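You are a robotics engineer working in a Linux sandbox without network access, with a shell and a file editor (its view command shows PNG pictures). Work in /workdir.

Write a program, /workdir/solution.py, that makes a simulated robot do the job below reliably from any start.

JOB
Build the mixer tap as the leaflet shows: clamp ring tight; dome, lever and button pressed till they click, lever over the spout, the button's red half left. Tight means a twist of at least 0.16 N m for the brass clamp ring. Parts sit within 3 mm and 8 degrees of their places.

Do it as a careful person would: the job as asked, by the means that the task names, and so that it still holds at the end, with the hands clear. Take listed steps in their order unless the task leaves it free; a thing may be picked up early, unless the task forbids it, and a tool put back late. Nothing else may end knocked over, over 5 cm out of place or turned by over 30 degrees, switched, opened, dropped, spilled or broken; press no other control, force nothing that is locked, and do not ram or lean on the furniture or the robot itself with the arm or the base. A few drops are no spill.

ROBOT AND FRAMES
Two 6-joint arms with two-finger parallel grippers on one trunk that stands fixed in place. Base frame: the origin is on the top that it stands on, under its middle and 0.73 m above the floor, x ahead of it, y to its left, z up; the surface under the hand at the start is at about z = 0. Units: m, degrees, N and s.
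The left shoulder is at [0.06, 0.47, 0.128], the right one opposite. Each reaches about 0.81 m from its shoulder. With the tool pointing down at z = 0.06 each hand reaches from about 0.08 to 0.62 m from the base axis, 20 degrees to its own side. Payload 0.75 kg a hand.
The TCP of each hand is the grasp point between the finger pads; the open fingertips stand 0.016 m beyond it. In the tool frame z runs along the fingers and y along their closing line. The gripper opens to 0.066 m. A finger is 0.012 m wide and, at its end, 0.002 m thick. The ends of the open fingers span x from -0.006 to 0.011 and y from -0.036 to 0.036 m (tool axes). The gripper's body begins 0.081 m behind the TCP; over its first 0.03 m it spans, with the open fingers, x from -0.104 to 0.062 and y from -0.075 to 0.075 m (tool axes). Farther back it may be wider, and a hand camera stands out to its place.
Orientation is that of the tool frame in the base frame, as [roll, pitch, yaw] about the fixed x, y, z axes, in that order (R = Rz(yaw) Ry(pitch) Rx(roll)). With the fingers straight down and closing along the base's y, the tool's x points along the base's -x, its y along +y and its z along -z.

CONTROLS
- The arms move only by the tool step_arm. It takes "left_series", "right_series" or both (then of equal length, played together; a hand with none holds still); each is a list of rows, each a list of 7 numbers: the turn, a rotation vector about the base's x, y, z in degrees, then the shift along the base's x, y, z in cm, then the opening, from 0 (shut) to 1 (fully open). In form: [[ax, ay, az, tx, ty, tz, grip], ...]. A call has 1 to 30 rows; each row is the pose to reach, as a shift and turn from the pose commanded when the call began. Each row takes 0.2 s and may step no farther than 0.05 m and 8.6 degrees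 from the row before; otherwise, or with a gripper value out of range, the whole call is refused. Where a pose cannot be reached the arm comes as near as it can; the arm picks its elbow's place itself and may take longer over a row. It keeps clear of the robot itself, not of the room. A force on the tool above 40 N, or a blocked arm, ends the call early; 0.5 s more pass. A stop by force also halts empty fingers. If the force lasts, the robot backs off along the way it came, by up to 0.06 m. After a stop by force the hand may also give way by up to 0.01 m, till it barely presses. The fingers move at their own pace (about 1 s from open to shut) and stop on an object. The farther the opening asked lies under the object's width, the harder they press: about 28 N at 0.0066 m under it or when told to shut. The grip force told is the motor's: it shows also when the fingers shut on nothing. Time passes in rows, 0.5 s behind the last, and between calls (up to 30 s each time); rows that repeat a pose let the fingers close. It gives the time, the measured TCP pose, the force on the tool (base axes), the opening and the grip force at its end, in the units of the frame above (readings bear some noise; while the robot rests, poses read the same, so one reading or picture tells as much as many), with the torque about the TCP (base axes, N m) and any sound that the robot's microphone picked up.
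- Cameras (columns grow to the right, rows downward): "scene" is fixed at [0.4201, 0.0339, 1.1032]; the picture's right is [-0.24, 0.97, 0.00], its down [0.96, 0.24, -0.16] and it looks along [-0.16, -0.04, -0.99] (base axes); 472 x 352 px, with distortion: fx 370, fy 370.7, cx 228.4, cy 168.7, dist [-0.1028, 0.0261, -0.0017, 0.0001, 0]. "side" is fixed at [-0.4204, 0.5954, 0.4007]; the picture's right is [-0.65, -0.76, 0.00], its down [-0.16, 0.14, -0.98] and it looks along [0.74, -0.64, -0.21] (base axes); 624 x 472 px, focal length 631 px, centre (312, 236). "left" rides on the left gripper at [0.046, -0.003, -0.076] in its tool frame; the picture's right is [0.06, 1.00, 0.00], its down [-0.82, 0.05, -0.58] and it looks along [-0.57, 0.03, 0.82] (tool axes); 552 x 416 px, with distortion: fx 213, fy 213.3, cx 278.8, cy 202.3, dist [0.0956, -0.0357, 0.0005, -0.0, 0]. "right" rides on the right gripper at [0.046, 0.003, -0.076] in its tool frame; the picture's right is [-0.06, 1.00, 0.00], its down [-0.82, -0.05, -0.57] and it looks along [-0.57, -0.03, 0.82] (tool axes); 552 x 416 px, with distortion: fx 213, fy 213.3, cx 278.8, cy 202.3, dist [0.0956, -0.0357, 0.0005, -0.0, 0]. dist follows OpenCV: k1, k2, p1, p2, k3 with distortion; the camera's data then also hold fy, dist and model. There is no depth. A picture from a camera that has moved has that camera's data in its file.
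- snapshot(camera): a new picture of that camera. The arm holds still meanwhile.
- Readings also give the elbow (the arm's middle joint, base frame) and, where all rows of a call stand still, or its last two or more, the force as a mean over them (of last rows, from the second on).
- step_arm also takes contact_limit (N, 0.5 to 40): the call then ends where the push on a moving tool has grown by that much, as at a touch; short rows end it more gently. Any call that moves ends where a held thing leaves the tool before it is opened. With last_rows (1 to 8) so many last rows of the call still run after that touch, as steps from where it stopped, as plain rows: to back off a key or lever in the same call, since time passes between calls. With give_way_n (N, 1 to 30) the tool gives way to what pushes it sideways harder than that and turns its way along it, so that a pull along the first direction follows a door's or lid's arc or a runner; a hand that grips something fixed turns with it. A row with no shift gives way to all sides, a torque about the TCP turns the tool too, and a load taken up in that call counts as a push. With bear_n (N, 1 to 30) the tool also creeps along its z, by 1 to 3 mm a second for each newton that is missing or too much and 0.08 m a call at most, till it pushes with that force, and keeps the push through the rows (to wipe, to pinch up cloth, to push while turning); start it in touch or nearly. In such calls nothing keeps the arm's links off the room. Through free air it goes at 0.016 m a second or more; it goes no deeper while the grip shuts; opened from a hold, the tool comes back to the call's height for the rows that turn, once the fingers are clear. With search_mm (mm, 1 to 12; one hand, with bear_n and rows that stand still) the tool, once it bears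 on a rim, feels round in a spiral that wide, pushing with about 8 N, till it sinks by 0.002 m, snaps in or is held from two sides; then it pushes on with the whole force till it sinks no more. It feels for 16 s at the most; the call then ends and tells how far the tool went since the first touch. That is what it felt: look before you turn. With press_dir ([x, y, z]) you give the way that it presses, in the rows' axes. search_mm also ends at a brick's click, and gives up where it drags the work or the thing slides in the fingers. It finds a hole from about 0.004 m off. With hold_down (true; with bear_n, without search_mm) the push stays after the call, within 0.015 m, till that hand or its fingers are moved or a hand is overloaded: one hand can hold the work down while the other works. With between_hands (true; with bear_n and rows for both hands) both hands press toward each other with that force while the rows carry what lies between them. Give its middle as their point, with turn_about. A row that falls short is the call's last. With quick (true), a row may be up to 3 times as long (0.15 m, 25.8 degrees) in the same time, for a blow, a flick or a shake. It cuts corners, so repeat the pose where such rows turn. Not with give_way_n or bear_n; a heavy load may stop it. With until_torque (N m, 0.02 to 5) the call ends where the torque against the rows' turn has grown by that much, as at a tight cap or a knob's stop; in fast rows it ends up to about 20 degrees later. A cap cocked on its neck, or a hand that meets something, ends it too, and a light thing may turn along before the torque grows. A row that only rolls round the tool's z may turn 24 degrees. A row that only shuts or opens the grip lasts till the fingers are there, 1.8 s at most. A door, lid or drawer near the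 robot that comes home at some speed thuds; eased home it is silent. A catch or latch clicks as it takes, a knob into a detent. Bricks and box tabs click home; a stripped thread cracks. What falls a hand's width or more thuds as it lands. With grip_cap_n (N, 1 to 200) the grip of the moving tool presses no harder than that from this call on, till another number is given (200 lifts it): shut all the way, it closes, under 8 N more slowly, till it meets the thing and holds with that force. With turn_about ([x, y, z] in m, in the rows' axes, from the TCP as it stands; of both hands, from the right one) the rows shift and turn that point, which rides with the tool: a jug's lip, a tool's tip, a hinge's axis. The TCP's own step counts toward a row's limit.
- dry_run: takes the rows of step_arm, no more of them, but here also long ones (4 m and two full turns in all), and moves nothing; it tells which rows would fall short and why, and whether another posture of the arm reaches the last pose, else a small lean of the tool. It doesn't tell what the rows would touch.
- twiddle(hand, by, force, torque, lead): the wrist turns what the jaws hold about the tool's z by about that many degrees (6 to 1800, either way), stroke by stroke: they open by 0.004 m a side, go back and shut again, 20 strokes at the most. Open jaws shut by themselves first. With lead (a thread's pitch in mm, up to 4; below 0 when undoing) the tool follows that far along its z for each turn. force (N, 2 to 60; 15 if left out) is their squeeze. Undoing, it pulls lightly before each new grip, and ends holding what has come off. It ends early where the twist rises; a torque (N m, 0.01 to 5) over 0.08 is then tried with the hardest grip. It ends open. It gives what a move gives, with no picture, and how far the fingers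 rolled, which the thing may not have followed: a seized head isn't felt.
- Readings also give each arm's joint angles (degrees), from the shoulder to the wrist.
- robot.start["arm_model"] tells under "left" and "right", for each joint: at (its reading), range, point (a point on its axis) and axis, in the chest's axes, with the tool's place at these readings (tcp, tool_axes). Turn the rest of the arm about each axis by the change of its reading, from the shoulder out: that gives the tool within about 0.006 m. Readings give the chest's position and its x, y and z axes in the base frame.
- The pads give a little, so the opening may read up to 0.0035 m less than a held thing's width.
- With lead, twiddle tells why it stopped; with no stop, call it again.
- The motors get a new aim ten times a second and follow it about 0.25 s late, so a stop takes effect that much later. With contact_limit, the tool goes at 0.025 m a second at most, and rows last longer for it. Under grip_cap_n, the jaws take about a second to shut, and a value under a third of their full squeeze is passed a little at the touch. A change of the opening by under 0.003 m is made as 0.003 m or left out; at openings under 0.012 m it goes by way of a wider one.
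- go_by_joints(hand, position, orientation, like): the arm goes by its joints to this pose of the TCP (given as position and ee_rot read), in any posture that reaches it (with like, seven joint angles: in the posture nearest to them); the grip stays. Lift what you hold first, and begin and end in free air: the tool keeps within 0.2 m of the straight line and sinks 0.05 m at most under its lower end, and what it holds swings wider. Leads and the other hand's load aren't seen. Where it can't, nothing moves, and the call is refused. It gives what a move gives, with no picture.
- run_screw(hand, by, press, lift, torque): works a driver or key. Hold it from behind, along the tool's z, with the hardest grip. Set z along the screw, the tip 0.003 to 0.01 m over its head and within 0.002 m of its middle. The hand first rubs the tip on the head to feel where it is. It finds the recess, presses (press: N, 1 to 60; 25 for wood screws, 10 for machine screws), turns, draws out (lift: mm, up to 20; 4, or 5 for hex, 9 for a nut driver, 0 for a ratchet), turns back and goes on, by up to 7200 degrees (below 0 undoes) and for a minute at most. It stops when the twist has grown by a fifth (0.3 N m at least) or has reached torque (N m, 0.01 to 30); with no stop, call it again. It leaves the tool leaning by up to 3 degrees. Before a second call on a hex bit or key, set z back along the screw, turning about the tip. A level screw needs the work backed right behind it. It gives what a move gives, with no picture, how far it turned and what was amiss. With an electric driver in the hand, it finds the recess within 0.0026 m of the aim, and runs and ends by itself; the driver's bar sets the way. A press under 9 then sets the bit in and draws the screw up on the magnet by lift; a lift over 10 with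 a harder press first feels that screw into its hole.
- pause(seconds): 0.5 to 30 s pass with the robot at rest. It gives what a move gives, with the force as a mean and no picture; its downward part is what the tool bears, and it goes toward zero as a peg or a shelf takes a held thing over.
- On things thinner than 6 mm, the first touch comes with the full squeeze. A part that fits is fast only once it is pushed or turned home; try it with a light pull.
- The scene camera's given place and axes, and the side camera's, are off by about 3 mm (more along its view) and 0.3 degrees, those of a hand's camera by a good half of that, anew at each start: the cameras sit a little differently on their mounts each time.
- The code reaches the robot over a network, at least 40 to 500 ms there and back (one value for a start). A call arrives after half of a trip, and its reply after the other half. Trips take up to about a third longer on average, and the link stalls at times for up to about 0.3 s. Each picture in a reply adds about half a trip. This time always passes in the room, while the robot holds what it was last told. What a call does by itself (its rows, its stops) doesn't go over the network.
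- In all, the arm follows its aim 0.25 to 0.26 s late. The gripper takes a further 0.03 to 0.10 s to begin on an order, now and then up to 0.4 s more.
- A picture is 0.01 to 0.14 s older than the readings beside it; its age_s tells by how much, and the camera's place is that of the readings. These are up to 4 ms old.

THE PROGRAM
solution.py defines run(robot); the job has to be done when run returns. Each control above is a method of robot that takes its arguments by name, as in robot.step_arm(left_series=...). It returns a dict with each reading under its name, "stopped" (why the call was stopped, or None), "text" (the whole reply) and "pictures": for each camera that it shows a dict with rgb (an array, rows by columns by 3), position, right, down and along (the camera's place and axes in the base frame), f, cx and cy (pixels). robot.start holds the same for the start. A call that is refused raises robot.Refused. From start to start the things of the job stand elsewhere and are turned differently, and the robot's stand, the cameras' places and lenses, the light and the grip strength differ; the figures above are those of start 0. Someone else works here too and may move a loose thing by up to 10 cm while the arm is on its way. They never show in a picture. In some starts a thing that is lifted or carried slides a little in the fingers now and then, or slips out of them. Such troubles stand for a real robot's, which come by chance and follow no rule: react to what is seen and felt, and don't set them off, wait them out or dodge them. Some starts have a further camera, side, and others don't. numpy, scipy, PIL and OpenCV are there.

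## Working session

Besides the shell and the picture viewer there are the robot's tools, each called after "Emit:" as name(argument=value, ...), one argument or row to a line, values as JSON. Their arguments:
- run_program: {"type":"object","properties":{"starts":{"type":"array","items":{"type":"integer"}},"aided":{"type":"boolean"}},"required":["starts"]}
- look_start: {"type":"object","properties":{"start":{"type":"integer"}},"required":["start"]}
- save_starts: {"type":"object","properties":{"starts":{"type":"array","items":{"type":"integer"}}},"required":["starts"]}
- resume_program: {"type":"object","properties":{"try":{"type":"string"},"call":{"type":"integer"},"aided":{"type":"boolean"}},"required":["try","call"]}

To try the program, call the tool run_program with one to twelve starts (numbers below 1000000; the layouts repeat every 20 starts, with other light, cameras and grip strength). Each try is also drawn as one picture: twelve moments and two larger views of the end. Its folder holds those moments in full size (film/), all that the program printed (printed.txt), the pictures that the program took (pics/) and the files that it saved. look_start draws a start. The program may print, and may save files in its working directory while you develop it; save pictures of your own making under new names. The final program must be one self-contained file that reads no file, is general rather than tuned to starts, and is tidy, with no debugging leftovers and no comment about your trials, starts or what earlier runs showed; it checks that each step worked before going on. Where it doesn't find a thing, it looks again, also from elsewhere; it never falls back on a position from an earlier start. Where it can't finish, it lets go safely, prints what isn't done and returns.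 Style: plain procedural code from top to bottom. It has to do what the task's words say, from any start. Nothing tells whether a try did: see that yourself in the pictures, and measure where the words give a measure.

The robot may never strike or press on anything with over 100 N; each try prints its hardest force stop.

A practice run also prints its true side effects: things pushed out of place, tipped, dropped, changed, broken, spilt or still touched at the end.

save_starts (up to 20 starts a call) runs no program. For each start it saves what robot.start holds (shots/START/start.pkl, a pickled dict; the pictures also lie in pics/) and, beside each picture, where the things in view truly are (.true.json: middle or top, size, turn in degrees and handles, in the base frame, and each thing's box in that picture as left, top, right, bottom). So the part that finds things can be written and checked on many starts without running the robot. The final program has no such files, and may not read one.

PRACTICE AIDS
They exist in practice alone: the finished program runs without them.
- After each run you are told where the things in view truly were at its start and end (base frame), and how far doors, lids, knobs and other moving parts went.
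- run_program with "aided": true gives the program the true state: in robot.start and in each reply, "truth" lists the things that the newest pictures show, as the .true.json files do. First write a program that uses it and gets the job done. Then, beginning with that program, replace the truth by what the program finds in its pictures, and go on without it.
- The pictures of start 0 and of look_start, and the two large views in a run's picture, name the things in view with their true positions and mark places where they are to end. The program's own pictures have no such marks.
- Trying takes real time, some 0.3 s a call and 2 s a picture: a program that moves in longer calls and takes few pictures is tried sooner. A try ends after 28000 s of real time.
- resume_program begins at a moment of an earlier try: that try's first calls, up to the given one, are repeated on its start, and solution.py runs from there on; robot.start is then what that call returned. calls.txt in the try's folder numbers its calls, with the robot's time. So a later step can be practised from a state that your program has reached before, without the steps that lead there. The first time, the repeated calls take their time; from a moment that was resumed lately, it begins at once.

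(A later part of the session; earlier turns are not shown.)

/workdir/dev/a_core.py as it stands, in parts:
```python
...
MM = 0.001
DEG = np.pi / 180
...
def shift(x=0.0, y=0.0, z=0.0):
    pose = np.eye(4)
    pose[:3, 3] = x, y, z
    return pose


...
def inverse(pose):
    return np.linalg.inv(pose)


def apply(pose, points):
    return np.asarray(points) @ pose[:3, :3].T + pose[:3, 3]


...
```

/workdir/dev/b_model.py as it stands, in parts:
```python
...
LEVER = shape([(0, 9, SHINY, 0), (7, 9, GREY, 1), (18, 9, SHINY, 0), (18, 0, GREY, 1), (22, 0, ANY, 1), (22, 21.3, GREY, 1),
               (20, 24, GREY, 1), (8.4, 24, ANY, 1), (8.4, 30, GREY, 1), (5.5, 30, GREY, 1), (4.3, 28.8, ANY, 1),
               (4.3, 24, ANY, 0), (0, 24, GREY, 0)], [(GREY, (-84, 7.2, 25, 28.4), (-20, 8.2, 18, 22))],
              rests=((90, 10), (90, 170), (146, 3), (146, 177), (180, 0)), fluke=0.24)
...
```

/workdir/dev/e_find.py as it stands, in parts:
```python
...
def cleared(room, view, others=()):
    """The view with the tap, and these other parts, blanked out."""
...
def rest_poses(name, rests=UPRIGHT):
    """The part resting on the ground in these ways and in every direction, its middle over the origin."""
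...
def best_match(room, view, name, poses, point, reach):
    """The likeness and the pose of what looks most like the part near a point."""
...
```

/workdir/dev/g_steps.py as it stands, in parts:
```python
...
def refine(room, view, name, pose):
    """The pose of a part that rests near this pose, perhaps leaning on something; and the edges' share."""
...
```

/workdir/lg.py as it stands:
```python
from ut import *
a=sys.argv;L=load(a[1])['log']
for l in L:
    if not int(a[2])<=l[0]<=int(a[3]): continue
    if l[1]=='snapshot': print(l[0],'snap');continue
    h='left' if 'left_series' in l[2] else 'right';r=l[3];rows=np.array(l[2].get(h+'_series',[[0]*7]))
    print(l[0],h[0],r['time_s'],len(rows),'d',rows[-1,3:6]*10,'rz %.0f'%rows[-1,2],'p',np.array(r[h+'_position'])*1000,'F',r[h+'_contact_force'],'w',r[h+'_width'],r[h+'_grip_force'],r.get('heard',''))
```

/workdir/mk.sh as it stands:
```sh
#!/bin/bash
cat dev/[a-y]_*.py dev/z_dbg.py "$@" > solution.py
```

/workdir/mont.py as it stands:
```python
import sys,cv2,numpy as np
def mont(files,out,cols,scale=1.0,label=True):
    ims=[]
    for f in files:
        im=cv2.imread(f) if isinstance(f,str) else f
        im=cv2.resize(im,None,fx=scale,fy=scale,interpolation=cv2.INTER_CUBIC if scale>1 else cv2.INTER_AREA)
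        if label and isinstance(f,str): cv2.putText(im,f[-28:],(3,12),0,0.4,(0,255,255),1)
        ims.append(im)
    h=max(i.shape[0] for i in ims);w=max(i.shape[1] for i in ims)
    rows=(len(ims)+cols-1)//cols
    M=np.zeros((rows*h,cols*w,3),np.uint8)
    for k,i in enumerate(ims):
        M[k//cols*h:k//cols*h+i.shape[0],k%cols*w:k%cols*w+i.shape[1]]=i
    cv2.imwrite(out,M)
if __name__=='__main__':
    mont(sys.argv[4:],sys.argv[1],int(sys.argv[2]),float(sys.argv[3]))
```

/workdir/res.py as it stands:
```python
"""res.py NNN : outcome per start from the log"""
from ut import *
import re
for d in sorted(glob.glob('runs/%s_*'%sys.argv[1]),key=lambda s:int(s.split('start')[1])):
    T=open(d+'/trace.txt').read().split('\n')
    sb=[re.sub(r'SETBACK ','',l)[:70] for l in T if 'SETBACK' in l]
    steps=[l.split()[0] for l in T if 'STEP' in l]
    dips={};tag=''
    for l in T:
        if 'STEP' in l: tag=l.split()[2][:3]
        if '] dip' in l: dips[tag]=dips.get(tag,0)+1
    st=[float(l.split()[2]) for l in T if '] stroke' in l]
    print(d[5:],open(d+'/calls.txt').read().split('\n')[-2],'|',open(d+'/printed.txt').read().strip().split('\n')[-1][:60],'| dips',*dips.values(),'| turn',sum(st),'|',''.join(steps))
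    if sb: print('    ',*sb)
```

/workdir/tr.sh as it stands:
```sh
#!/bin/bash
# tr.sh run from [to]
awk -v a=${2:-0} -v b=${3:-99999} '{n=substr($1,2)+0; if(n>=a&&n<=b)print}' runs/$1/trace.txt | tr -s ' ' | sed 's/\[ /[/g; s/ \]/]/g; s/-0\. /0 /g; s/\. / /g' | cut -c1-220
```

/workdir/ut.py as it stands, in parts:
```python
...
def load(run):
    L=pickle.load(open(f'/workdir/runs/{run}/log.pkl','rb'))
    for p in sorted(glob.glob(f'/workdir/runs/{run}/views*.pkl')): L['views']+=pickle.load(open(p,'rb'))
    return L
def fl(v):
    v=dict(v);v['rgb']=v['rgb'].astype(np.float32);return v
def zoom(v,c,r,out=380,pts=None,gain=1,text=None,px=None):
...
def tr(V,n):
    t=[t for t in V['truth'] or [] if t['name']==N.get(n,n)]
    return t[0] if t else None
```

View /workdir/v/m.png

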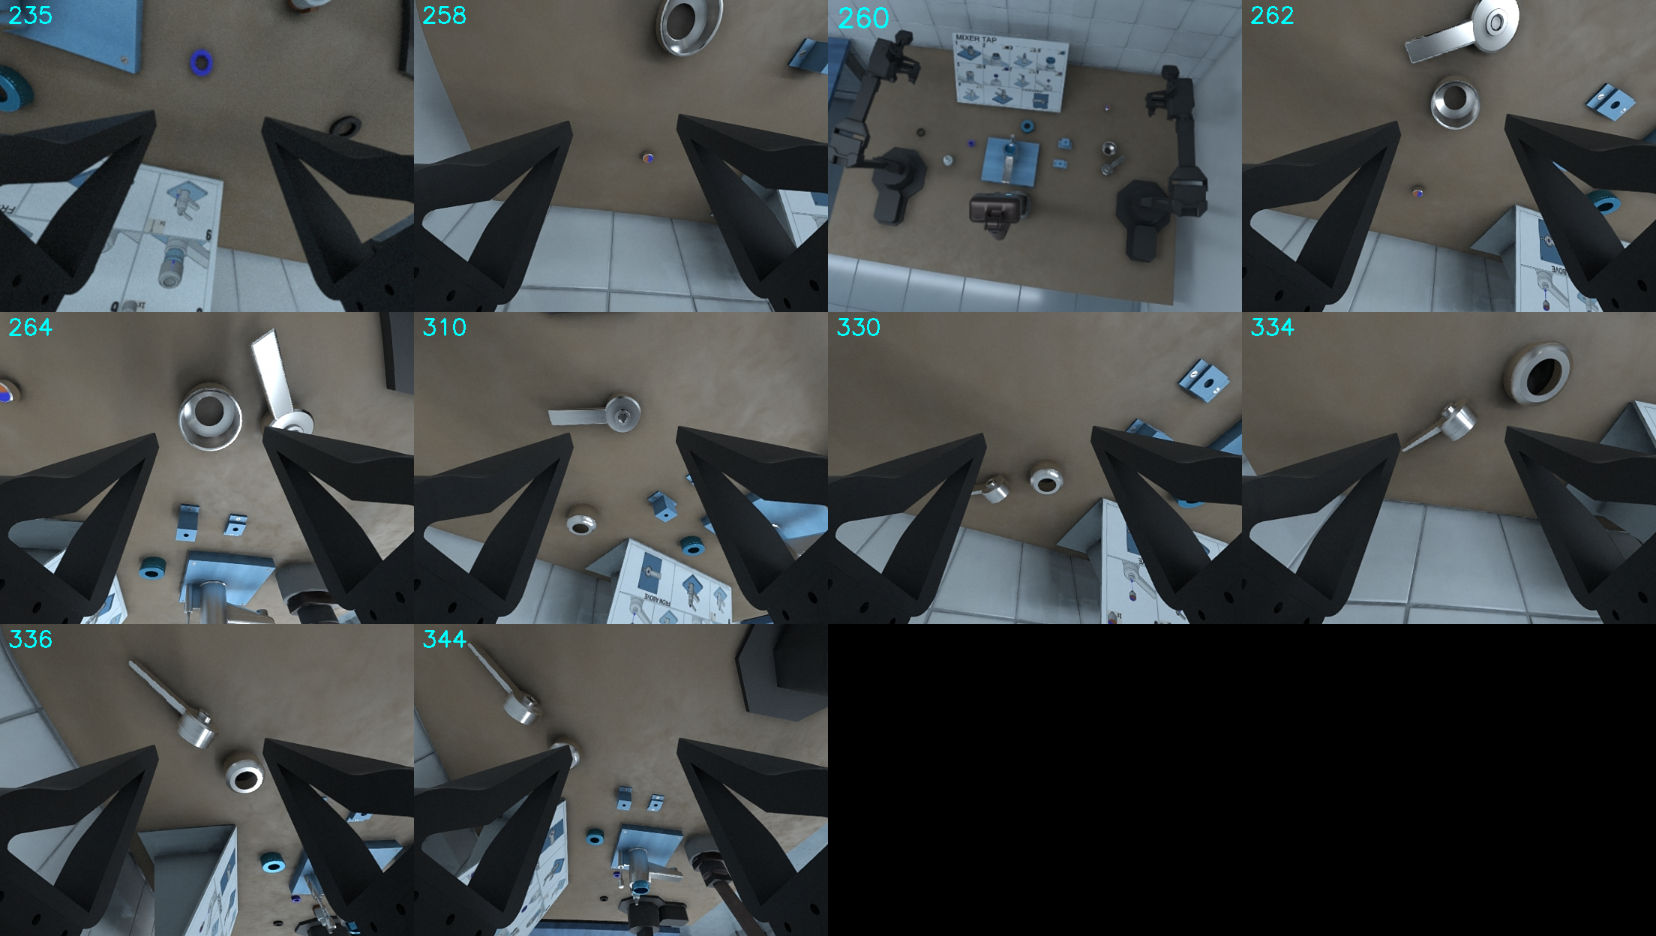

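```bash
cd /workdir && for d in runs/0{1[0-9],2[0-9],30}_*; do [ -f $d/trace.txt ] && awk -v d=$d '/STEP/{s=$3; n++} /left the tool/{o=o" "s":"$1$7} END{if(o!="")print d,n,o; else printf "."}' $d/trace.txt; done; echo; python3 - <<'E'
from ut import *
L=load('032_start146')
for n,(c,room) in L['rooms'].items():
    print(n,c,{k[:4]:(v[:2,3]/MM).round().astype(int).tolist() for k,v in room['places'].items()})
room=L['rooms']['lever'][1]; room['places'].pop('lever')
for V in L['views']:
    if V['call'] in (334,336,344):
        view=cleared(room,fl(V['view']),room['places'])
        for rest in LEVER['rests']:
            score,pose=best_match(room,view,'lever',rest_poses('lever',[rest]),np.array([.45,-.31,0]),.045)
            pose,share=refine(room,view,'lever',pose)
            print(V['call'],rest/DEG,round(score,2),round(share,2),pose[:3,3]/MM)
E
```

```text
..runs/011_start22   :[69]1
..runs/013_start2   :[114]4 :[114]4 :[305]4 :[305]row :[323]4 :[323]row
..runs/014_start14   :[424]3 :[424]3
runs/014_start15   :[263]4 :[263]4
...........................runs/019_start72 7  button:[444]stopped button:[444]1
....runs/024_start72 8  clamp:[142]4 clamp:[142]row
............runs/028_start123 8  foot:[49]stopped foot:[49]row
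.......runs/030_start125 4  clamp:[121]4
runs/030_start129 5  lever:[95]16 waste:[185]4
runs/030_start139 3  lever:[82]12 dome:[104]6

button 34 {'clam': [310, 7], 'limi': [224, 219], 'dome': [-83, -76], 'leve': [184, -315], 'cart': [248, 282], 'foot': [228, 427], 'butt': [71, -223], 'wast': [267, -143]}
waste rod 94 {'clam': [310, 7], 'limi': [224, 219], 'dome': [-83, -76], 'leve': [184, -315], 'cart': [248, 282], 'foot': [228, 427], 'wast': [267, -143], 'butt': [448, -295]}
cartridge 192 {'clam': [310, 7], 'limi': [224, 219], 'dome': [-83, -76], 'leve': [189, -319], 'cart': [248, 282], 'foot': [228, 427], 'butt': [448, -295], 'wast': [237, 54]}
limiter ring 215 {'clam': [310, 7], 'limi': [229, 221], 'dome': [-83, -76], 'leve': [189, -319], 'foot': [228, 427], 'butt': [448, -295], 'wast': [237, 54], 'cart': [132, 291]}
dome 235 {'clam': [310, 7], 'dome': [-83, -76], 'leve': [189, -319], 'foot': [228, 427], 'butt': [448, -295], 'wast': [237, 54], 'cart': [132, 291], 'limi': [217, 219]}
lever 308 {'clam': [310, 7], 'leve': [184, -315], 'foot': [228, 427], 'butt': [449, -299], 'wast': [237, 54], 'cart': [132, 291], 'limi': [217, 219], 'dome': [397, -235]}
clamp ring 629 {'clam': [313, 18], 'foot': [228, 427], 'butt': [449, -299], 'wast': [237, 54], 'cart': [132, 291], 'limi': [217, 220], 'dome': [392, -228], 'leve': [458, -303]}
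334 [90. 10.] 0.7 0.43 [ 449.4 -313.9   21.9]
334 [ 90. 170.] 0.64 0.37 [ 470.2 -288.7   21.9]
334 [146.   3.] 0.57 0.32 [ 456.4 -307.7   31.1]
334 [146. 177.] 0.68 0.46 [ 460.6 -302.2   31. ]
334 [180.   0.] 0.6 0.43 [ 459.5 -303.8   30. ]
336 [90. 10.] 0.65 0.37 [ 444.6 -310.7   21.9]
336 [ 90. 170.] 0.62 0.27 [ 451.6 -289.9   21.9]
336 [146.   3.] 0.55 0.34 [ 454.5 -305.3   31.1]
336 [146. 177.] 0.66 0.49 [ 458.4 -300.4   31.1]
336 [180.   0.] 0.55 0.35 [ 455.8 -302.5   30. ]
344 [90. 10.] 0.62 0.27 [ 467.1 -310.3   21.9]
344 [ 90. 170.] 0.6 0.32 [ 475.1 -288.7   21.9]
344 [146.   3.] 0.51 0.35 [ 456.1 -303.5   31. ]
344 [146. 177.] 0.69 0.4 [ 465.8 -298.    31.1]
344 [180.   0.] 0.56 0.46 [ 456.4 -303.7   30. ]
```

```bash
cd /workdir && ./mk.sh && rm -rf runs/01[0-9]_*/pics runs/02[0-7]_*/pics; df -h . | tail -1
```

```text
/dev/vda        252G  3.7G   78G   5% /
```

Emit:
run_program(
  starts=[135,124,126,141,147,148,149,151,152,154,156,157],
  aided=true,
)

```text
start 135: the program ran to its end; ended at 864 s after 604 calls; force stops 0; side effects: none; picture: runs/033_start135/film.png
truly, at the start (base frame, m): rubber foot seal middle [0.128, 0.239, 0.004], turned 116.0 degrees; tap cartridge middle [0.048, 0.079, 0.031], turned -130.0 degrees; red limiter ring middle [0.137, 0.146, 0.005], turned 43.0 degrees; pop-up waste rod middle [0.365, -0.1, 0.049], turned -90.0 degrees; brass clamp ring middle [0.33, 0.295, 0.01], turned -44.0 degrees; chrome dome middle [0.187, -0.116, 0.018], turned -126.0 degrees; tap lever middle [0.295, -0.28, 0.015], turned -11.0 degrees; hot and cold button middle [0.332, -0.048, 0.007], turned 146.0 degrees; mixer tap leaflet middle [0.588, 0.137, 0.133], turned -91.0 degrees
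truly, at the end (base frame, m): rubber foot seal middle [0.285, 0.1, 0.086], turned 101.0 degrees; tap cartridge middle [0.286, 0.1, 0.121], turned -91.0 degrees; red limiter ring middle [0.284, 0.1, 0.138], turned 148.0 degrees; pop-up waste rod middle [0.335, 0.1, 0.063], turned 175.0 degrees; brass clamp ring middle [0.285, 0.1, 0.116], turned 1.0 degrees; chrome dome middle [0.285, 0.1, 0.118], turned 91.0 degrees; tap lever middle [0.254, 0.1, 0.15], turned -90.0 degrees; hot and cold button middle [0.285, 0.1, 0.166], turned -88.0 degrees; mixer tap leaflet middle [0.588, 0.137, 0.133], turned -91.0 degrees
cartridge: stopped in row 5 (left hand): the held thing left the tool; the commanded pose is now the measured one
cartridge: stopped in row 4 (left hand): the held thing left the tool; the commanded pose is now the measured one
The tap is built.

start 124: the program ran to its end; ended at 801 s after 525 calls; force stops 0; side effects: none; picture: runs/033_start124/film.png
truly, at the start (base frame, m): rubber foot seal middle [0.321, 0.203, 0.004], turned 9.0 degrees; tap cartridge middle [0.292, 0.371, 0.031], turned -89.0 degrees; red limiter ring middle [0.425, 0.051, 0.005], turned 95.0 degrees; pop-up waste rod middle [0.365, -0.15, 0.049], turned -90.0 degrees; brass clamp ring middle [0.134, 0.268, 0.01], turned -27.0 degrees; chrome dome middle [0.215, -0.197, 0.018], turned -148.0 degrees; tap lever middle [0.289, -0.376, 0.015], turned -89.0 degrees; hot and cold button middle [0.424, -0.189, 0.007], turned -166.0 degrees; mixer tap leaflet middle [0.562, 0.056, 0.133], turned -87.0 degrees
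truly, at the end (base frame, m): rubber foot seal middle [0.285, 0.05, 0.086], turned 8.0 degrees; tap cartridge middle [0.286, 0.05, 0.121], turned -91.0 degrees; red limiter ring middle [0.284, 0.051, 0.138], turned 3.0 degrees; pop-up waste rod middle [0.335, 0.05, 0.063], turned 129.0 degrees; brass clamp ring middle [0.285, 0.05, 0.116], turned 46.0 degrees; chrome dome middle [0.285, 0.05, 0.118], turned 121.0 degrees; tap lever middle [0.253, 0.05, 0.15], turned -90.0 degrees; hot and cold button middle [0.284, 0.05, 0.166], turned -92.0 degrees
lever: stopped in row 4 (right hand): the held thing left the tool; the commanded pose is now the measured one
The tap is built.

start 126: the program ran to its end; ended at 847 s after 507 calls; force stops 0; side effects: none; picture: runs/033_start126/film.png
truly, at the start (base frame, m): rubber foot seal middle [0.238, 0.424, 0.004], turned 43.0 degrees; tap cartridge middle [0.252, 0.278, 0.031], turned 7.0 degrees; red limiter ring middle [0.23, 0.216, 0.005], turned 20.0 degrees; pop-up waste rod middle [0.265, -0.15, 0.049], turned -90.0 degrees; brass clamp ring middle [0.316, 0.007, 0.01], turned -116.0 degrees; chrome dome middle [-0.082, -0.077, 0.018], turned 41.0 degrees; tap lever middle [0.204, -0.343, 0.015], turned 42.0 degrees; hot and cold button middle [0.072, -0.226, 0.007], turned -122.0 degrees; mixer tap leaflet middle [0.481, 0.087, 0.133], turned -90.0 degrees
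truly, at the end (base frame, m): rubber foot seal middle [0.185, 0.05, 0.086], turned -15.0 degrees; tap cartridge middle [0.186, 0.049, 0.121], turned -92.0 degrees; red limiter ring middle [0.185, 0.05, 0.138], turned -9.0 degrees; pop-up waste rod middle [0.235, 0.05, 0.063], turned -180.0 degrees; brass clamp ring middle [0.185, 0.05, 0.116], turned -175.0 degrees; chrome dome middle [0.185, 0.05, 0.118], turned 71.0 degrees; tap lever middle [0.154, 0.051, 0.15], turned -92.0 degrees; hot and cold button middle [0.185, 0.049, 0.166], turned -90.0 degrees; mixer tap leaflet middle [0.481, 0.087, 0.133], turned -90.0 degrees
The tap is built.

start 141: the program ran to its end; ended at 1033 s after 638 calls; force stops 0; side effects: none; picture: runs/033_start141/film.png
truly, at the start (base frame, m): rubber foot seal middle [0.534, 0.051, 0.004], turned 113.0 degrees; tap cartridge middle [0.348, 0.382, 0.031], turned 97.0 degrees; red limiter ring middle [0.075, 0.178, 0.005], turned 116.0 degrees; pop-up waste rod middle [0.465, -0.15, 0.049], turned -90.0 degrees; brass clamp ring middle [0.298, 0.276, 0.01], turned -21.0 degrees; chrome dome middle [0.318, -0.115, 0.018], turned 9.0 degrees; tap lever middle [0.466, -0.287, 0.015], turned 71.0 degrees; hot and cold button middle [0.473, -0.095, 0.007], turned -167.0 degrees; mixer tap leaflet middle [0.68, 0.062, 0.133], turned -92.0 degrees
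truly, at the end (base frame, m): rubber foot seal middle [0.385, 0.05, 0.086], turned 135.0 degrees; tap cartridge middle [0.386, 0.051, 0.121], turned -88.0 degrees; red limiter ring middle [0.384, 0.051, 0.138], turned -62.0 degrees; pop-up waste rod middle [0.435, 0.05, 0.063], turned 4.0 degrees; brass clamp ring middle [0.385, 0.05, 0.116], turned 176.0 degrees; chrome dome middle [0.385, 0.05, 0.118], turned 52.0 degrees; tap lever middle [0.354, 0.049, 0.15], turned -88.0 degrees; hot and cold button middle [0.385, 0.05, 0.166], turned -92.0 degrees
cartridge: stopped in row 4 (left hand): the held thing left the tool; the commanded pose is now the measured one
button: stopped in row 4 (left hand): the held thing left the tool; the commanded pose is now the measured one
button: the fingers did not get round it
The tap is built.

start 147: the program ran to its end; ended at 858 s after 518 calls; force stops 0; side effects: none; picture: runs/033_start147/film.png
truly, at the start (base frame, m): rubber foot seal middle [0.443, 0.031, 0.004], turned 41.0 degrees; tap cartridge middle [0.252, 0.215, 0.031], turned 28.0 degrees; red limiter ring middle [0.332, 0.338, 0.005], turned 52.0 degrees; pop-up waste rod middle [0.415, -0.2, 0.049], turned -90.0 degrees; brass clamp ring middle [0.45, 0.175, 0.01], turned -26.0 degrees; chrome dome middle [0.218, -0.15, 0.018], turned 63.0 degrees; tap lever middle [0.209, -0.415, 0.015], turned -151.0 degrees; hot and cold button middle [0.479, -0.132, 0.007], turned -134.0 degrees; mixer tap leaflet middle [0.647, -0.081, 0.133], turned -91.0 degrees
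truly, at the end (base frame, m): rubber foot seal middle [0.335, 0.0, 0.086], turned -20.0 degrees; tap cartridge middle [0.336, 0.0, 0.121], turned -93.0 degrees; red limiter ring middle [0.335, 0.0, 0.138], turned 172.0 degrees; pop-up waste rod middle [0.385, 0.0, 0.063], turned 135.0 degrees; brass clamp ring middle [0.335, 0.0, 0.116], turned -104.0 degrees; chrome dome middle [0.335, 0.0, 0.118], turned -89.0 degrees; tap lever middle [0.303, 0.001, 0.15], turned -93.0 degrees; hot and cold button middle [0.334, 0.0, 0.166], turned -93.0 degrees
The tap is built.

start 148: the program ran to its end; ended at 1057 s after 645 calls; force stops 0; side effects: none; picture: runs/033_start148/film.png
truly, at the start (base frame, m): rubber foot seal middle [0.295, 0.281, 0.004], turned 111.0 degrees; tap cartridge middle [0.453, 0.263, 0.031], turned -80.0 degrees; red limiter ring middle [0.045, 0.224, 0.005], turned -145.0 degrees; pop-up waste rod middle [0.415, -0.1, 0.049], turned -90.0 degrees; brass clamp ring middle [0.383, 0.277, 0.01], turned 3.0 degrees; chrome dome middle [0.128, -0.033, 0.018], turned 70.0 degrees; tap lever middle [0.265, -0.251, 0.015], turned -33.0 degrees; hot and cold button middle [0.307, -0.112, 0.007], turned 126.0 degrees; mixer tap leaflet middle [0.635, 0.103, 0.133], turned -86.0 degrees
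truly, at the end (base frame, m): rubber foot seal middle [0.335, 0.1, 0.086], turned 88.0 degrees; tap cartridge middle [0.337, 0.1, 0.121], turned -91.0 degrees; red limiter ring middle [0.335, 0.1, 0.138], turned -56.0 degrees; pop-up waste rod middle [0.33, 0.277, 0.005], turned -34.0 degrees; brass clamp ring middle [0.335, 0.1, 0.116], turned 18.0 degrees; chrome dome middle [0.335, 0.1, 0.118], turned 85.0 degrees; tap lever middle [0.304, 0.099, 0.15], turned -89.0 degrees; hot and cold button middle [0.335, 0.1, 0.166], turned -90.0 degrees
lever: it has moved
waste rod: it does not go in
waste rod: the fingers did not get round it
waste rod: it is nowhere to be seen
The tap is built.

start 149: the program ran to its end; ended at 1641 s after 914 calls; force stops 2, the hardest at 62 N; side effects: none; picture: runs/033_start149/film.png
truly, at the start (base frame, m): rubber foot seal middle [0.38, 0.049, 0.004], turned 6.0 degrees; tap cartridge middle [0.296, 0.155, 0.031], turned -58.0 degrees; red limiter ring middle [0.092, 0.015, 0.005], turned -124.0 degrees; pop-up waste rod middle [0.315, -0.2, 0.049], turned -90.0 degrees; brass clamp ring middle [0.217, 0.18, 0.01], turned -146.0 degrees; chrome dome middle [0.071, -0.24, 0.018], turned -163.0 degrees; tap lever middle [0.415, -0.225, 0.015], turned 54.0 degrees; hot and cold button middle [0.361, -0.041, 0.007], turned 104.0 degrees; mixer tap leaflet middle [0.539, 0.075, 0.133], turned -86.0 degrees
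truly, at the end (base frame, m): rubber foot seal middle [0.235, 0.0, 0.086], turned -24.0 degrees; tap cartridge middle [0.236, 0.0, 0.121], turned -87.0 degrees; red limiter ring middle [0.235, -0.001, 0.138], turned -76.0 degrees; pop-up waste rod middle [0.39, -0.371, 0.045], turned 176.0 degrees; brass clamp ring middle [0.235, 0.0, 0.116], turned -165.0 degrees; chrome dome middle [0.235, 0.0, 0.118], turned 77.0 degrees; tap lever middle [0.204, -0.001, 0.15], turned -89.0 degrees; hot and cold button middle [0.235, 0.0, 0.166], turned -95.0 degrees; mixer tap leaflet middle [0.539, 0.075, 0.133], turned -86.0 degrees
dome: it has moved
limiter ring: stopped in row 4 (right hand): the force on the tool passed its limit at 40 N (the readings are from after the stop); the commanded pose is now the measured one
limiter ring: no hand can get at it
limiter ring: it is not in the fingers
limiter ring: stopped in row 2 (right hand): the force on the tool passed its limit at 62 N (the readings are from after the stop); the commanded pose is now the measured one
waste rod: the fingers did not get round it
waste rod: it is not in the fingers
waste rod: it is not in the fingers
waste rod: it is nowhere to be seen
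waste rod: it is not in the fingers
waste rod: it is nowhere to be seen
Not done: waste rod

start 151: the program ran to its end; ended at 818 s after 541 calls; force stops 1, the hardest at 40 N; side effects: none; picture: runs/033_start151/film.png
truly, at the start (base frame, m): rubber foot seal middle [0.301, 0.142, 0.004], turned -101.0 degrees; tap cartridge middle [0.223, 0.31, 0.031], turned -111.0 degrees; red limiter ring middle [0.171, 0.204, 0.005], turned 175.0 degrees; pop-up waste rod middle [0.265, -0.15, 0.049], turned -90.0 degrees; brass clamp ring middle [0.146, 0.348, 0.01], turned -113.0 degrees; chrome dome middle [-0.069, -0.101, 0.018], turned -88.0 degrees; tap lever middle [0.185, -0.248, 0.015], turned 127.0 degrees; hot and cold button middle [0.239, -0.06, 0.007], turned -156.0 degrees
truly, at the end (base frame, m): rubber foot seal middle [0.185, 0.05, 0.086], turned 5.0 degrees; tap cartridge middle [0.187, 0.05, 0.121], turned -90.0 degrees; red limiter ring middle [0.186, 0.049, 0.138], turned 159.0 degrees; pop-up waste rod middle [0.235, 0.05, 0.063], turned 173.0 degrees; brass clamp ring middle [0.185, 0.05, 0.116], turned -109.0 degrees; chrome dome middle [0.185, 0.05, 0.118], turned -46.0 degrees; tap lever middle [0.154, 0.049, 0.15], turned -89.0 degrees; hot and cold button middle [0.185, 0.05, 0.166], turned -89.0 degrees; mixer tap leaflet middle [0.434, 0.054, 0.133], turned -90.0 degrees
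lever: stopped in row 2 (left hand): the force on the tool passed its limit at 40 N (the readings are from after the stop); the commanded pose is now the measured one
The tap is built.

start 152: the program ran to its end; ended at 864 s after 530 calls; force stops 0; side effects: none; picture: runs/033_start152/film.png
truly, at the start (base frame, m): rubber foot seal middle [0.14, 0.31, 0.004], turned -37.0 degrees; tap cartridge middle [0.103, 0.171, 0.031], turned 163.0 degrees; red limiter ring middle [0.339, -0.05, 0.005], turned -127.0 degrees; pop-up waste rod middle [0.315, -0.2, 0.049], turned -90.0 degrees; brass clamp ring middle [0.215, 0.228, 0.01], turned 176.0 degrees; chrome dome middle [0.048, -0.184, 0.018], turned 79.0 degrees; tap lever middle [0.221, -0.41, 0.015], turned 19.0 degrees; hot and cold button middle [0.316, -0.23, 0.007], turned 8.0 degrees; mixer tap leaflet middle [0.519, 0.045, 0.133], turned -89.0 degrees
truly, at the end (base frame, m): rubber foot seal middle [0.235, 0.0, 0.086], turned -122.0 degrees; tap cartridge middle [0.236, 0.001, 0.121], turned -87.0 degrees; red limiter ring middle [0.235, 0.001, 0.138], turned -125.0 degrees; pop-up waste rod middle [0.39, -0.08, 0.005], turned -17.0 degrees; brass clamp ring middle [0.235, 0.0, 0.116], turned 9.0 degrees; chrome dome middle [0.235, 0.0, 0.118], turned -56.0 degrees; tap lever middle [0.203, -0.001, 0.15], turned -87.0 degrees; hot and cold button middle [0.234, 0.0, 0.166], turned -89.0 degrees
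lever: it has moved
waste rod: no hand can get at it
waste rod: it is not in the fingers
The tap is built.

start 154: the program ran to its end; ended at 796 s after 622 calls; force stops 0; side effects: none; picture: runs/033_start154/film.png
truly, at the start (base frame, m): rubber foot seal middle [0.498, -0.075, 0.004], turned 147.0 degrees; tap cartridge middle [0.242, 0.243, 0.031], turned 107.0 degrees; red limiter ring middle [0.172, -0.024, 0.005], turned -90.0 degrees; pop-up waste rod middle [0.465, -0.25, 0.049], turned -90.0 degrees; brass clamp ring middle [0.395, 0.358, 0.01], turned -75.0 degrees; chrome dome middle [0.22, -0.257, 0.018], turned 171.0 degrees; tap lever middle [0.396, -0.327, 0.015], turned 101.0 degrees; hot and cold button middle [0.318, -0.192, 0.007], turned 139.0 degrees; mixer tap leaflet middle [0.664, -0.015, 0.133], turned -93.0 degrees
truly, at the end (base frame, m): rubber foot seal middle [0.385, -0.05, 0.086], turned -169.0 degrees; tap cartridge middle [0.387, -0.05, 0.121], turned -93.0 degrees; red limiter ring middle [0.385, -0.05, 0.138], turned 3.0 degrees; pop-up waste rod middle [0.435, -0.05, 0.063], turned -99.0 degrees; brass clamp ring middle [0.385, -0.05, 0.116], turned 64.0 degrees; chrome dome middle [0.385, -0.05, 0.118], turned 20.0 degrees; tap lever middle [0.354, -0.05, 0.15], turned -89.0 degrees; hot and cold button middle [0.385, -0.05, 0.166], turned -92.0 degrees
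cartridge: stopped in row 4 (left hand): the held thing left the tool; the commanded pose is now the measured one
cartridge: out of reach
The tap is built.

start 156: the program ran to its end; ended at 884 s after 530 calls; force stops 0; side effects: none; picture: runs/033_start156/film.png
truly, at the start (base frame, m): rubber foot seal middle [0.307, 0.216, 0.004], turned -44.0 degrees; tap cartridge middle [0.192, 0.236, 0.031], turned -116.0 degrees; red limiter ring middle [0.201, 0.361, 0.005], turned 41.0 degrees; pop-up waste rod middle [0.415, -0.2, 0.049], turned -90.0 degrees; brass clamp ring middle [0.378, 0.146, 0.01], turned -117.0 degrees; chrome dome middle [0.226, -0.21, 0.018], turned 90.0 degrees; tap lever middle [0.422, -0.34, 0.015], turned 81.0 degrees; hot and cold button middle [0.162, -0.07, 0.007], turned -133.0 degrees; mixer tap leaflet middle [0.588, 0.119, 0.133], turned -79.0 degrees
truly, at the end (base frame, m): rubber foot seal middle [0.335, 0.0, 0.086], turned 165.0 degrees; tap cartridge middle [0.336, 0.0, 0.121], turned -94.0 degrees; red limiter ring middle [0.334, 0.001, 0.138], turned 177.0 degrees; pop-up waste rod middle [0.385, 0.0, 0.063], turned 137.0 degrees; brass clamp ring middle [0.335, 0.0, 0.116], turned 96.0 degrees; chrome dome middle [0.335, 0.0, 0.118], turned -85.0 degrees; tap lever middle [0.303, 0.001, 0.15], turned -91.0 degrees; hot and cold button middle [0.334, 0.0, 0.166], turned -87.0 degrees
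dome: it has moved
The tap is built.

start 157: the program ran to its end; ended at 752 s after 606 calls; force stops 0; side effects: none; picture: runs/033_start157/film.png
truly, at the start (base frame, m): rubber foot seal middle [0.314, 0.337, 0.004], turned 150.0 degrees; tap cartridge middle [0.434, 0.266, 0.031], turned 114.0 degrees; red limiter ring middle [0.175, 0.103, 0.005], turned 27.0 degrees; pop-up waste rod middle [0.415, -0.2, 0.049], turned -90.0 degrees; brass clamp ring middle [0.475, 0.046, 0.01], turned 155.0 degrees; chrome dome middle [0.219, -0.243, 0.018], turned -15.0 degrees; tap lever middle [0.433, -0.32, 0.015], turned 135.0 degrees; hot and cold button middle [0.45, -0.143, 0.007], turned 60.0 degrees; mixer tap leaflet middle [0.642, 0.005, 0.133], turned -89.0 degrees
truly, at the end (base frame, m): rubber foot seal middle [0.335, 0.0, 0.086], turned 117.0 degrees; tap cartridge middle [0.336, 0.0, 0.121], turned -93.0 degrees; red limiter ring middle [0.334, 0.0, 0.138], turned -126.0 degrees; pop-up waste rod middle [0.385, -0.001, 0.063], turned 8.0 degrees; brass clamp ring middle [0.335, 0.0, 0.116], turned 98.0 degrees; chrome dome middle [0.335, 0.0, 0.118], turned 178.0 degrees; tap lever middle [0.303, 0.001, 0.15], turned -93.0 degrees; hot and cold button middle [0.334, 0.0, 0.166], turned -91.0 degrees
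foot seal: it does not go in
clamp ring: it has moved
The tap is built.
```

```bash
cd /workdir && python3 res.py 033 | grep -v '^ ' | cut -c1-200; ./tr.sh 033_start148 505 | grep -v "held\|noplan" | cut -c1-170
```

```text
033_start124 525 800.6 s step_arm | The tap is built. | dips 1 1 1 2 2 1 1 1 | turn 1078.0 | [34][73][123][209][273][314][393][478]
033_start126 507 847.0 s step_arm | The tap is built. | dips 1 1 1 2 1 1 1 1 | turn 1087.0 | [34][69][148][226][319][354][412][462]
033_start135 604 864.4 s step_arm | The tap is built. | dips 1 1 1 1 3 1 1 1 | turn 1080.0 | [35][70][196][267][330][408][497][556]
033_start141 638 1033.0 s step_arm | The tap is built. | dips 1 1 1 1 2 1 1 1 | turn 1095.0 | [33][67][150][233][304][357][421][592]
033_start147 518 858.0 s step_arm | The tap is built. | dips 1 2 1 1 1 1 1 1 | turn 1088.0 | [33][80][173][259][319][356][415][470]
033_start148 645 1057.1 s step_arm | The tap is built. | dips 1 1 1 1 1 1 1 10 | turn 1093.0 | [34][73][122][210][270][305][402][490]
033_start149 914 1641.4 s step_arm | Not done: waste rod | dips 1 1 7 1 1 1 1 3 | turn 1080.0 | [33][78][130][299][369][468][527][588]
033_start151 541 817.9 s step_arm | The tap is built. | dips 1 3 2 2 1 1 1 1 | turn 1086.0 | [34][71][173][261][341][375][429][494]
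033_start152 530 864.3 s step_arm | The tap is built. | dips 1 1 1 1 1 1 1 2 | turn 1084.0 | [33][75][125][192][246][283][380][431]
033_start154 622 795.9 s step_arm | The tap is built. | dips 1 2 4 1 2 1 1 1 | turn 1086.0 | [33][72][205][342][406][451][515][572]
033_start156 530 883.8 s step_arm | The tap is built. | dips 1 1 1 1 2 1 4 1 | turn 1078.0 | [33][69][123][205][279][323][384][480]
033_start157 606 751.9 s step_arm | The tap is built. | dips 11 1 1 1 1 1 2 1 | turn 1079.0 | [33][156][209][297][365][403][466][559]
[513] sight 0.927 0.476 ERR [0.4 0 0.] yaw 0 | true [80 -200 4.] tilt 0
[526] dip 0.0639 4.7
[528] dip 0.0639 4.7
[530] dip 0.0638 4.7
[532] dip 0.0638 4.7
[534] dip 0.0638 4.7
[536] dip 0.0638 4.7
[538] dip 0.0637 4.7
[540] dip 0.0637 4.7
[542] dip 0.0637 4.7
[544] dip 0.0637 4.7
[544] SETBACK waste rod it does not go in
[546] plan left 1.98 lean 38.2 yaws None 29.9
[552] plan right 0.4 lean 0.0 yaws None 60.0
[555] inspect waste rod 
[555] plan right 0.0 lean 0.0 yaws None 45.0
[557] inspect waste rod 
[557] plan right 0.0921 lean 0.0 yaws None 120.0
[559] inspect waste rod 
[559] plan left 0.4 lean 0.0 yaws None -30.0
[562] inspect waste rod 87: 1.10 ERR [0.1 -1.1 0.3] | true tilt 87
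[562] plan left 0.0004 lean 0.0 yaws None -30.0
[564] inspect waste rod 87: 2.25 ERR [2.8 -1.9 0.3] | true tilt 87
[564] plan left 3.24 lean 41.0 yaws None -150.0
[564] plan left 7.17 lean 54.0 yaws 50.4 -150.0
[566] sight 0.656 0.434 ERR [-1.3 -4.9 0.3] | true tilt 87
[568] sight 0.662 0.5 ERR [-1.9 -5.3 0.3] | true tilt 87
[571] sight 0.682 0.321 ERR [2.1 -0.8 0.3] | true tilt 87
[571] SETBACK waste rod the fingers did not get round it
[574] plan left 0.414 lean 18.0 yaws None -60.0
[577] inspect waste rod 
[577] plan right 0.506 lean 0.0 yaws None -30.0
[580] inspect waste rod 
[580] plan right 0.921 lean 0.0 yaws None -165.0
[582] inspect waste rod 
[582] plan left 0.447 lean 0.0 yaws None -105.0
[585] inspect waste rod 
[587] plan right 0.462 lean 0.0 yaws None 135.0
[589] inspect waste rod 
[589] lead 0.516 [299.9 231.3 3.]
[589] plan left 0.468 lean 0.0 yaws None 45.0
[592] inspect waste rod 
[592] lead 0.443 [292.2 220.3 3.]
[592] plan left 0.1847 lean 0.0 yaws None 180.0
[594] inspect waste rod 
[594] lead 0.437 [395.7 -3 21.]
[594] plan left 0.1705 lean 0.0 yaws None -45.0
[598] inspect waste rod 
[598] plan left 0.0007 lean 0.0 yaws None -45.0
[601] lead 0.745 [308.1 235.1 3.]
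[601] lead 0.641 [298.2 220.3 3.]
[601] lead 0.568 [375.7 319.8 3.]
[601] plan left 0.203 lean 0.0 yaws None 180.0
[603] inspect waste rod 
[603] plan left 0.0 lean 0.0 yaws None -30.0
[605] lead 0.77 [314.1 67.7 21.]
[605] plan left 0.293 lean 0.0 yaws None 75.0
[608] inspect waste rod 
[608] lead 0.543 [352.7 313.2 3.]
[608] lead 0.503 [288.6 208.9 3.]
[608] plan left 0.0002 lean 0.0 yaws None -0.0
[611] plan left 0.0001 lean 0.0 yaws None -0.0
[613] plan left 0.0001 lean 0.0 yaws None -45.0
[615] inspect waste rod 
[615] lead 0.497 [308.9 232.8 3.]
[615] lead 0.442 [366.4 329.9 3.]
[615] lead 0.341 [302.7 220.3 3.]
[615] plan left 0.0003 lean 0.0 yaws None -90.0
[617] plan left 0.0003 lean 0.0 yaws None -75.0
[619] inspect waste rod 
[619] plan left 0.0 lean 0.0 yaws None -45.0
[622] inspect waste rod 
[622] lead 0.858 [310.4 240.3 3.]
[622] lead 0.741 [321.4 256.6 3.]
[622] plan left 0.0594 lean 0.0 yaws None 45.0
[624] inspect waste rod 
[624] lead 0.533 [298.2 220.3 3.]
[624] plan left 0.32 lean 0.0 yaws None -75.0
[627] lead 0.479 [502 136.4 3.]
[627] lead 0.393 [464 -44.1 3.]
[627] lead 0.34 [92.1 50.4 3.]
[627] plan left 0.414 lean 18.0 yaws None -60.0
[629] lead 0.499 [476.8 136.7 3.]
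[629] lead 0.423 [544.8 -112.5 3.]
[629] lead 0.1263 [460.1 -20.4 3.]
[629] plan left 0.43 lean 18.0 yaws None -120.0
[631] lead 0.242 [-59.7 62 3.]
[631] lead 0.2 [25.7 -105 3.]
[631] lead 0.1886 [66.5 62.7 3.]
[631] plan right 0.4 lean 0.0 yaws None 45.0
[634] lead 0.1912 [271.9 61.2 21.]
[634] lead 0.1824 [492 -55 3.]
[634] lead 0.1783 [249.3 58.4 21.]
[634] plan right 0.0 lean 0.0 yaws None 30.0
[636] lead 0.445 [506 43.9 3.]
[636] lead 0.255 [463.8 -73.1 3.]
[636] lead 0.225 [282.7 63.2 21.]
[636] plan right 0.0004 lean 0.0 yaws None 90.0
[637] >> step_arm the right upper arm leant on something, up to 28 N | stopped in row 24 (right hand): the arm was blocked (upper arm on something outside); the commanded
[637] SETBACK waste rod it is nowhere to be seen
[638] >> step_arm the right upper arm leant on something, up to 12 N
[638] plan left 0.525 lean 0.0 yaws None -165.0
[641] on tap 0.438 0.552 [0.8 -1.8 -1.2 -0.1 -0.2 0.] ERR [55.1 -178.9 56.8] | true tilt 87
```

```bash
cd /workdir && python3 lg.py 033_start148 636 638 | cut -c1-200; python3 - <<'E'
from ut import *
L=load('033_start148')
print([ (r['right_elbow'],r['right_joint angles']) for c,n,k,r in L['log'] if c==637])
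room=L['rooms']['waste rod'][1]
ims=[]
for V in L['views']:
    if V['call'] in (562,564,568,571,585,592,603,624,641):
        t=tr(V,'waste rod');v=fl(V['view'])
        W=room['tap']@inverse(shift(.335,.1))
        c=apply(W,t['centre']) if V['call']!=641 else apply(room['tap'],[.05,0,.07])
        ims.append(zoom(v,c,.06,280,text=V['call']))
mont(ims,'v/m.png',5,1)
E
./tr.sh 033_start152 431 | grep -v "held\|noplan" | cut -c1-170
```

```text
636 snap
637 r 1037.2 24 d [-368.1  -22.5   -3.9] rz 60 p [  59.1 -284.4  205.8] F [0.3, 0.3, 0.1] w 0.0655 0.0 
638 r 1038.5 3 d [0. 0. 0.] rz 0 p [  59.1 -284.3  205.8] F [0.7, -0.3, -0.8] w 0.0655 0.0 
[([0.06, -0.585, 0.4119], [89.9, -33.2, 0.0, 124.4, 0.4, 88.8, 5.3])]
[431] STEP waste rod
[431] plan right 0.0001 lean 0.0 yaws None 60.0
[433] inspect waste rod 
[433] plan right 0.0 lean 0.0 yaws None 45.0
[435] inspect waste rod 0: 1.55 ERR [0 -0.3 0.] yaw 0 | true [80 -200 4.] tilt 0
[435] plan right 1.13 lean 0.0 yaws None 0.223
[435] plan right 1.13 lean 0.0 yaws 45.2 0.223
[437] sight 0.773 0.451 ERR [-0.2 -0.8 -0.] yaw 0 | true [80 -200 4.] tilt 0
[440] sight 0.838 0.453 ERR [-0.7 -1.2 -0.] yaw 0 | true [80 -200 4.] tilt 0
[445] sight 0.86 0.381 ERR [-0.4 -0.5 -0.1] yaw 0 | true [80 -200 4.] tilt 0
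[464] dip 0.0602 5.9
[486] dip 0.0529 -0.1
[488] sunk 0.044
[490] plan right 0.245 lean 0.0 yaws None 165.0
[494] on tap 0.252 0.551 [0.2 0.6 -0.6 0.3 -0.1 -0.] ERR [-105.2 80 57.4] | true tilt 87
[494] on tap 0.984 0.442 [2.1 -5.6 42.3 0.1 -8.1 -0.9] ERR [-109.6 74 99.9] | true tilt 87
[494] plan left 0.772 lean 15.0 yaws None -120.0
[497] on tap -0.0 0.365 [-1.4 0.6 0.7 0.5 0.8 -0.] ERR [-106 79.8 58.6] | true tilt 87
[497] on tap 0.997 0.481 [0.9 1.5 45 -2.4 -22.1 0.8] ERR [-121.3 82.8 99.6] | true tilt 87
[497] plan left 1.03 lean 0.0 yaws None 0.223
[497] SETBACK waste rod no hand can get at it
[499] plan left 2.02 lean 30.0 yaws None 75.0
[502] on tap 0.1581 0.533 [-0.3 0 -0.3 -0.4 -0.2 -0.] ERR [-105.8 79.9 57.7] | true tilt 87
[502] on tap 0.92 0.495 [5.3 1.6 47 -11 -22.8 1.7] ERR [-117.5 89.2 100.7] | true tilt 87
[502] plan left 1.03 lean 0.0 yaws None 0.223
[502] plan left 6.38 lean 31.0 yaws -150.0 -150.0
[505] sight 0.0 0.375 ERR [-117.6 90.8 100.6] | true tilt 87
[507] sight 0.0 0.379 ERR [-118 91.9 100.6] | true tilt 87
[516] sight -0.0 0.346 ERR [-117.8 91.1 100.7] | true tilt 87
[517] SETBACK waste rod it is not in the fingers
[520] plan right 0.923 lean 15.0 yaws None 120.0
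[523] on tap -0.0 0.373 [-1.1 -0.9 -0.6 -0.5 0.6 -0.] ERR [-105.9 79.1 57.4] | true tilt 87
[523] on tap 0.987 0.404 [-14.2 -3.5 43.2 10.2 1.7 -0.] ERR [-118.2 68.1 100.4] | true tilt 87
[523] plan right 1.16 lean 15.0 yaws None -45.0
[526] on tap 0.461 0.463 [0 -0.1 0.2 1 0.4 0.] ERR [-105.1 78.7 58.2] | true tilt 87
```

View /workdir/v/m.png

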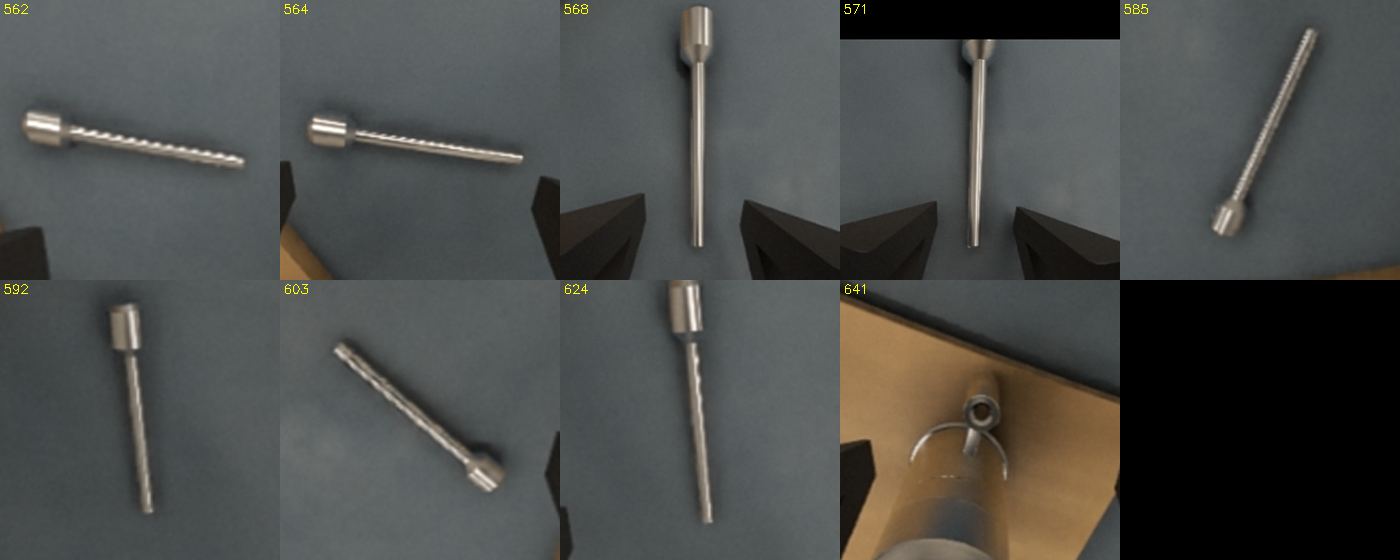

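```bash
cd /workdir && ./tr.sh 033_start152 445 488 | cut -c1-170; ./tr.sh 033_start149 588 680 | cut -c1-170;  python3 - <<'E'
from ut import *
ims=[]
for r,a,b in (('033_start152',446,488),('033_start149',604,660)):
  L=load(r)
  for V in [V for V in L['views'] if a<V['call']<b][:8]:
        v=fl(V['view'])
        ims.append(zoom(v,[276,215],110,230,text=V['call'],gain=1.2))
mont(ims,'v/m.png',7,1)
E
```

```text
[445] sight 0.86 0.381 ERR [-0.4 -0.5 -0.1] yaw 0 | true [80 -200 4.] tilt 0
[448] held 0.796 [-0.7 -2.3 -0.9 -1.5 0.5 0.] ERR [-1.2 -2.3 -1.4] yaw 0 | true [80 -199 49.] tilt 1
[450] held 0.699 [-1.4 -0.3 -0.9 -0.1 1 0.] ERR [-1.2 -0.4 -0.8] yaw 0 | true [51 1 84.5] tilt 3
[453] held 0.742 [-3.1 0 -1.3 0 2.1 -0.] ERR [-2 0.2 -1.3] yaw 0 | true [52 0 65.5] tilt 2
[464] held 0.768 [-0.8 -0.7 -0.3 -0.5 0.7 0.] ERR [-2.6 -1.4 -1.7] yaw 0 | true [53 2 62.] tilt 2
[464] dip 0.0602 5.9
[468] held 0.842 [-3.1 -0.3 -0.1 -0.2 2.1 -0.] ERR [-3.6 -0.6 -1.5] yaw 0 | true [54 1 65.] tilt 2
[486] held 0.568 [1.6 2.2 -0.3 1.4 -0.9 0.] ERR [-3.2 1.1 -2.3] yaw 0 | true [56 -2 55.5] tilt 6
[486] dip 0.0529 -0.1
[488] sunk 0.044
[588] STEP waste rod
[588] plan right 0.0 lean 0.0 yaws None 60.0
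[590] inspect waste rod 
[590] plan right 0.0001 lean 0.0 yaws None 45.0
[592] inspect waste rod 0: 1.55 ERR [-0.2 -0.8 0.] yaw 0 | true [80 -200 4.] tilt 0
[592] plan left 0.948 lean 0.0 yaws None 1.08
[592] plan right 1.24 lean 0.0 yaws 46.1 1.08
[594] sight 0.762 0.484 ERR [-0.7 -0.5 0.] yaw 0 | true [80 -200 4.] tilt 0
[598] sight 0.761 0.579 ERR [-0.6 -0.5 0.] yaw 0 | true [80 -200 4.] tilt 0
[602] sight 0.798 0.557 ERR [-0.6 -0.4 -0.] yaw 0 | true [80 -200 4.] tilt 0
[605] held 0.695 [-1.2 0.6 -0.8 0.4 0.8 -0.] ERR [-2.4 -2.3 -1.6] yaw 0 | true [81 -200 47.5] tilt 4
[607] held 0.617 [0.4 1.3 -1.1 0.9 -0.2 0.] ERR [-2.9 0 -1.] yaw 0 | true [52 3 85.5] tilt 4
[610] held 0.621 [-2.1 0.6 -0.8 0.4 1.3 -0.] ERR [-3.5 0 -0.7] yaw 0 | true [53 1 64.5] tilt 3
[613] held 0.674 [2.2 0.6 -0.9 0.5 -1.3 0.] ERR [-1.4 -0.3 -1.5] yaw 0 | true [56 2 62.5] tilt 4
[613] dip 0.0608 4.4
[618] held 0.83 [0.1 0.9 -1 0.7 0 -0.] ERR [-2.4 -0.3 -0.9] yaw 0 | true [51 1 65.5] tilt 3
[624] held 0.809 [-1.6 0.4 -1 0.3 1.1 -0.] ERR [-3 -0.1 -1.1] yaw 0 | true [53 1 62.] tilt 3
[624] dip 0.0608 7.7
[627] held 0.726 [-2.6 -0.7 -0.7 -0.4 1.7 -0.] ERR [-3.5 -0.5 -1.2] yaw 0 | true [53 2 67.] tilt 3
[635] held 0.554 [2.4 0.1 -0.8 0.1 -1.5 0.] ERR [-2 -0.1 -1.4] yaw 0 | true [57 0 54.5] tilt 6
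[635] dip 0.0537 -0.2
[638] sunk 0.0392
[640] plan right 0.274 lean 0.0 yaws None 165.0
[645] on tap 0.272 0.418 [0.2 0.2 0.6 0.2 -0.5 -0.] ERR [-69.9 41.7 58.6] | true tilt 87
[645] on tap 0.996 0.5 [13.2 -0.6 43.9 3.6 -17.5 -0.6] ERR [-70.2 38.4 99.8] | true tilt 87
[645] plan left 0.948 lean 0.0 yaws None 1.08
[645] plan right 3.13 lean 25.0 yaws -13.3 -28.9
[648] sight 0.1686 0.528 ERR [-76.2 36.7 99.8] | true tilt 87
[653] sight 0.1082 0.341 ERR [-78.2 35.8 99.7] | true tilt 87
[657] sight 0.113 0.38 ERR [-82.7 34 98.3] | true tilt 87
[657] SETBACK waste rod the fingers did not get round it
[659] plan left 0.783 lean 15.0 yaws None -120.0
[662] on tap 0.0 0.275 [-0.2 0.5 -0.2 0.3 0 -0.] ERR [-70 41.9 57.8] | true tilt 87
[662] on tap 0.993 0.49 [0.4 1.2 44.5 -12.5 -8 0.5] ERR [-75.6 52.5 101.] | true tilt 87
[662] plan left 0.548 lean 0.0 yaws None 1.08
[662] plan left 1.56 lean 0.0 yaws 31.9 1.08
[665] sight 0.0184 0.402 ERR [-77.9 51.2 101.] | true tilt 87
[667] sight 0.0255 0.253 ERR [-75.7 51.7 101.1] | true tilt 87
[676] sight 0.0 0.051 ERR [-74.1 48.9 101.1] | true tilt 87
[677] SETBACK waste rod it is not in the fingers
[680] plan left 2.05 lean 30.0 yaws None 75.0
```

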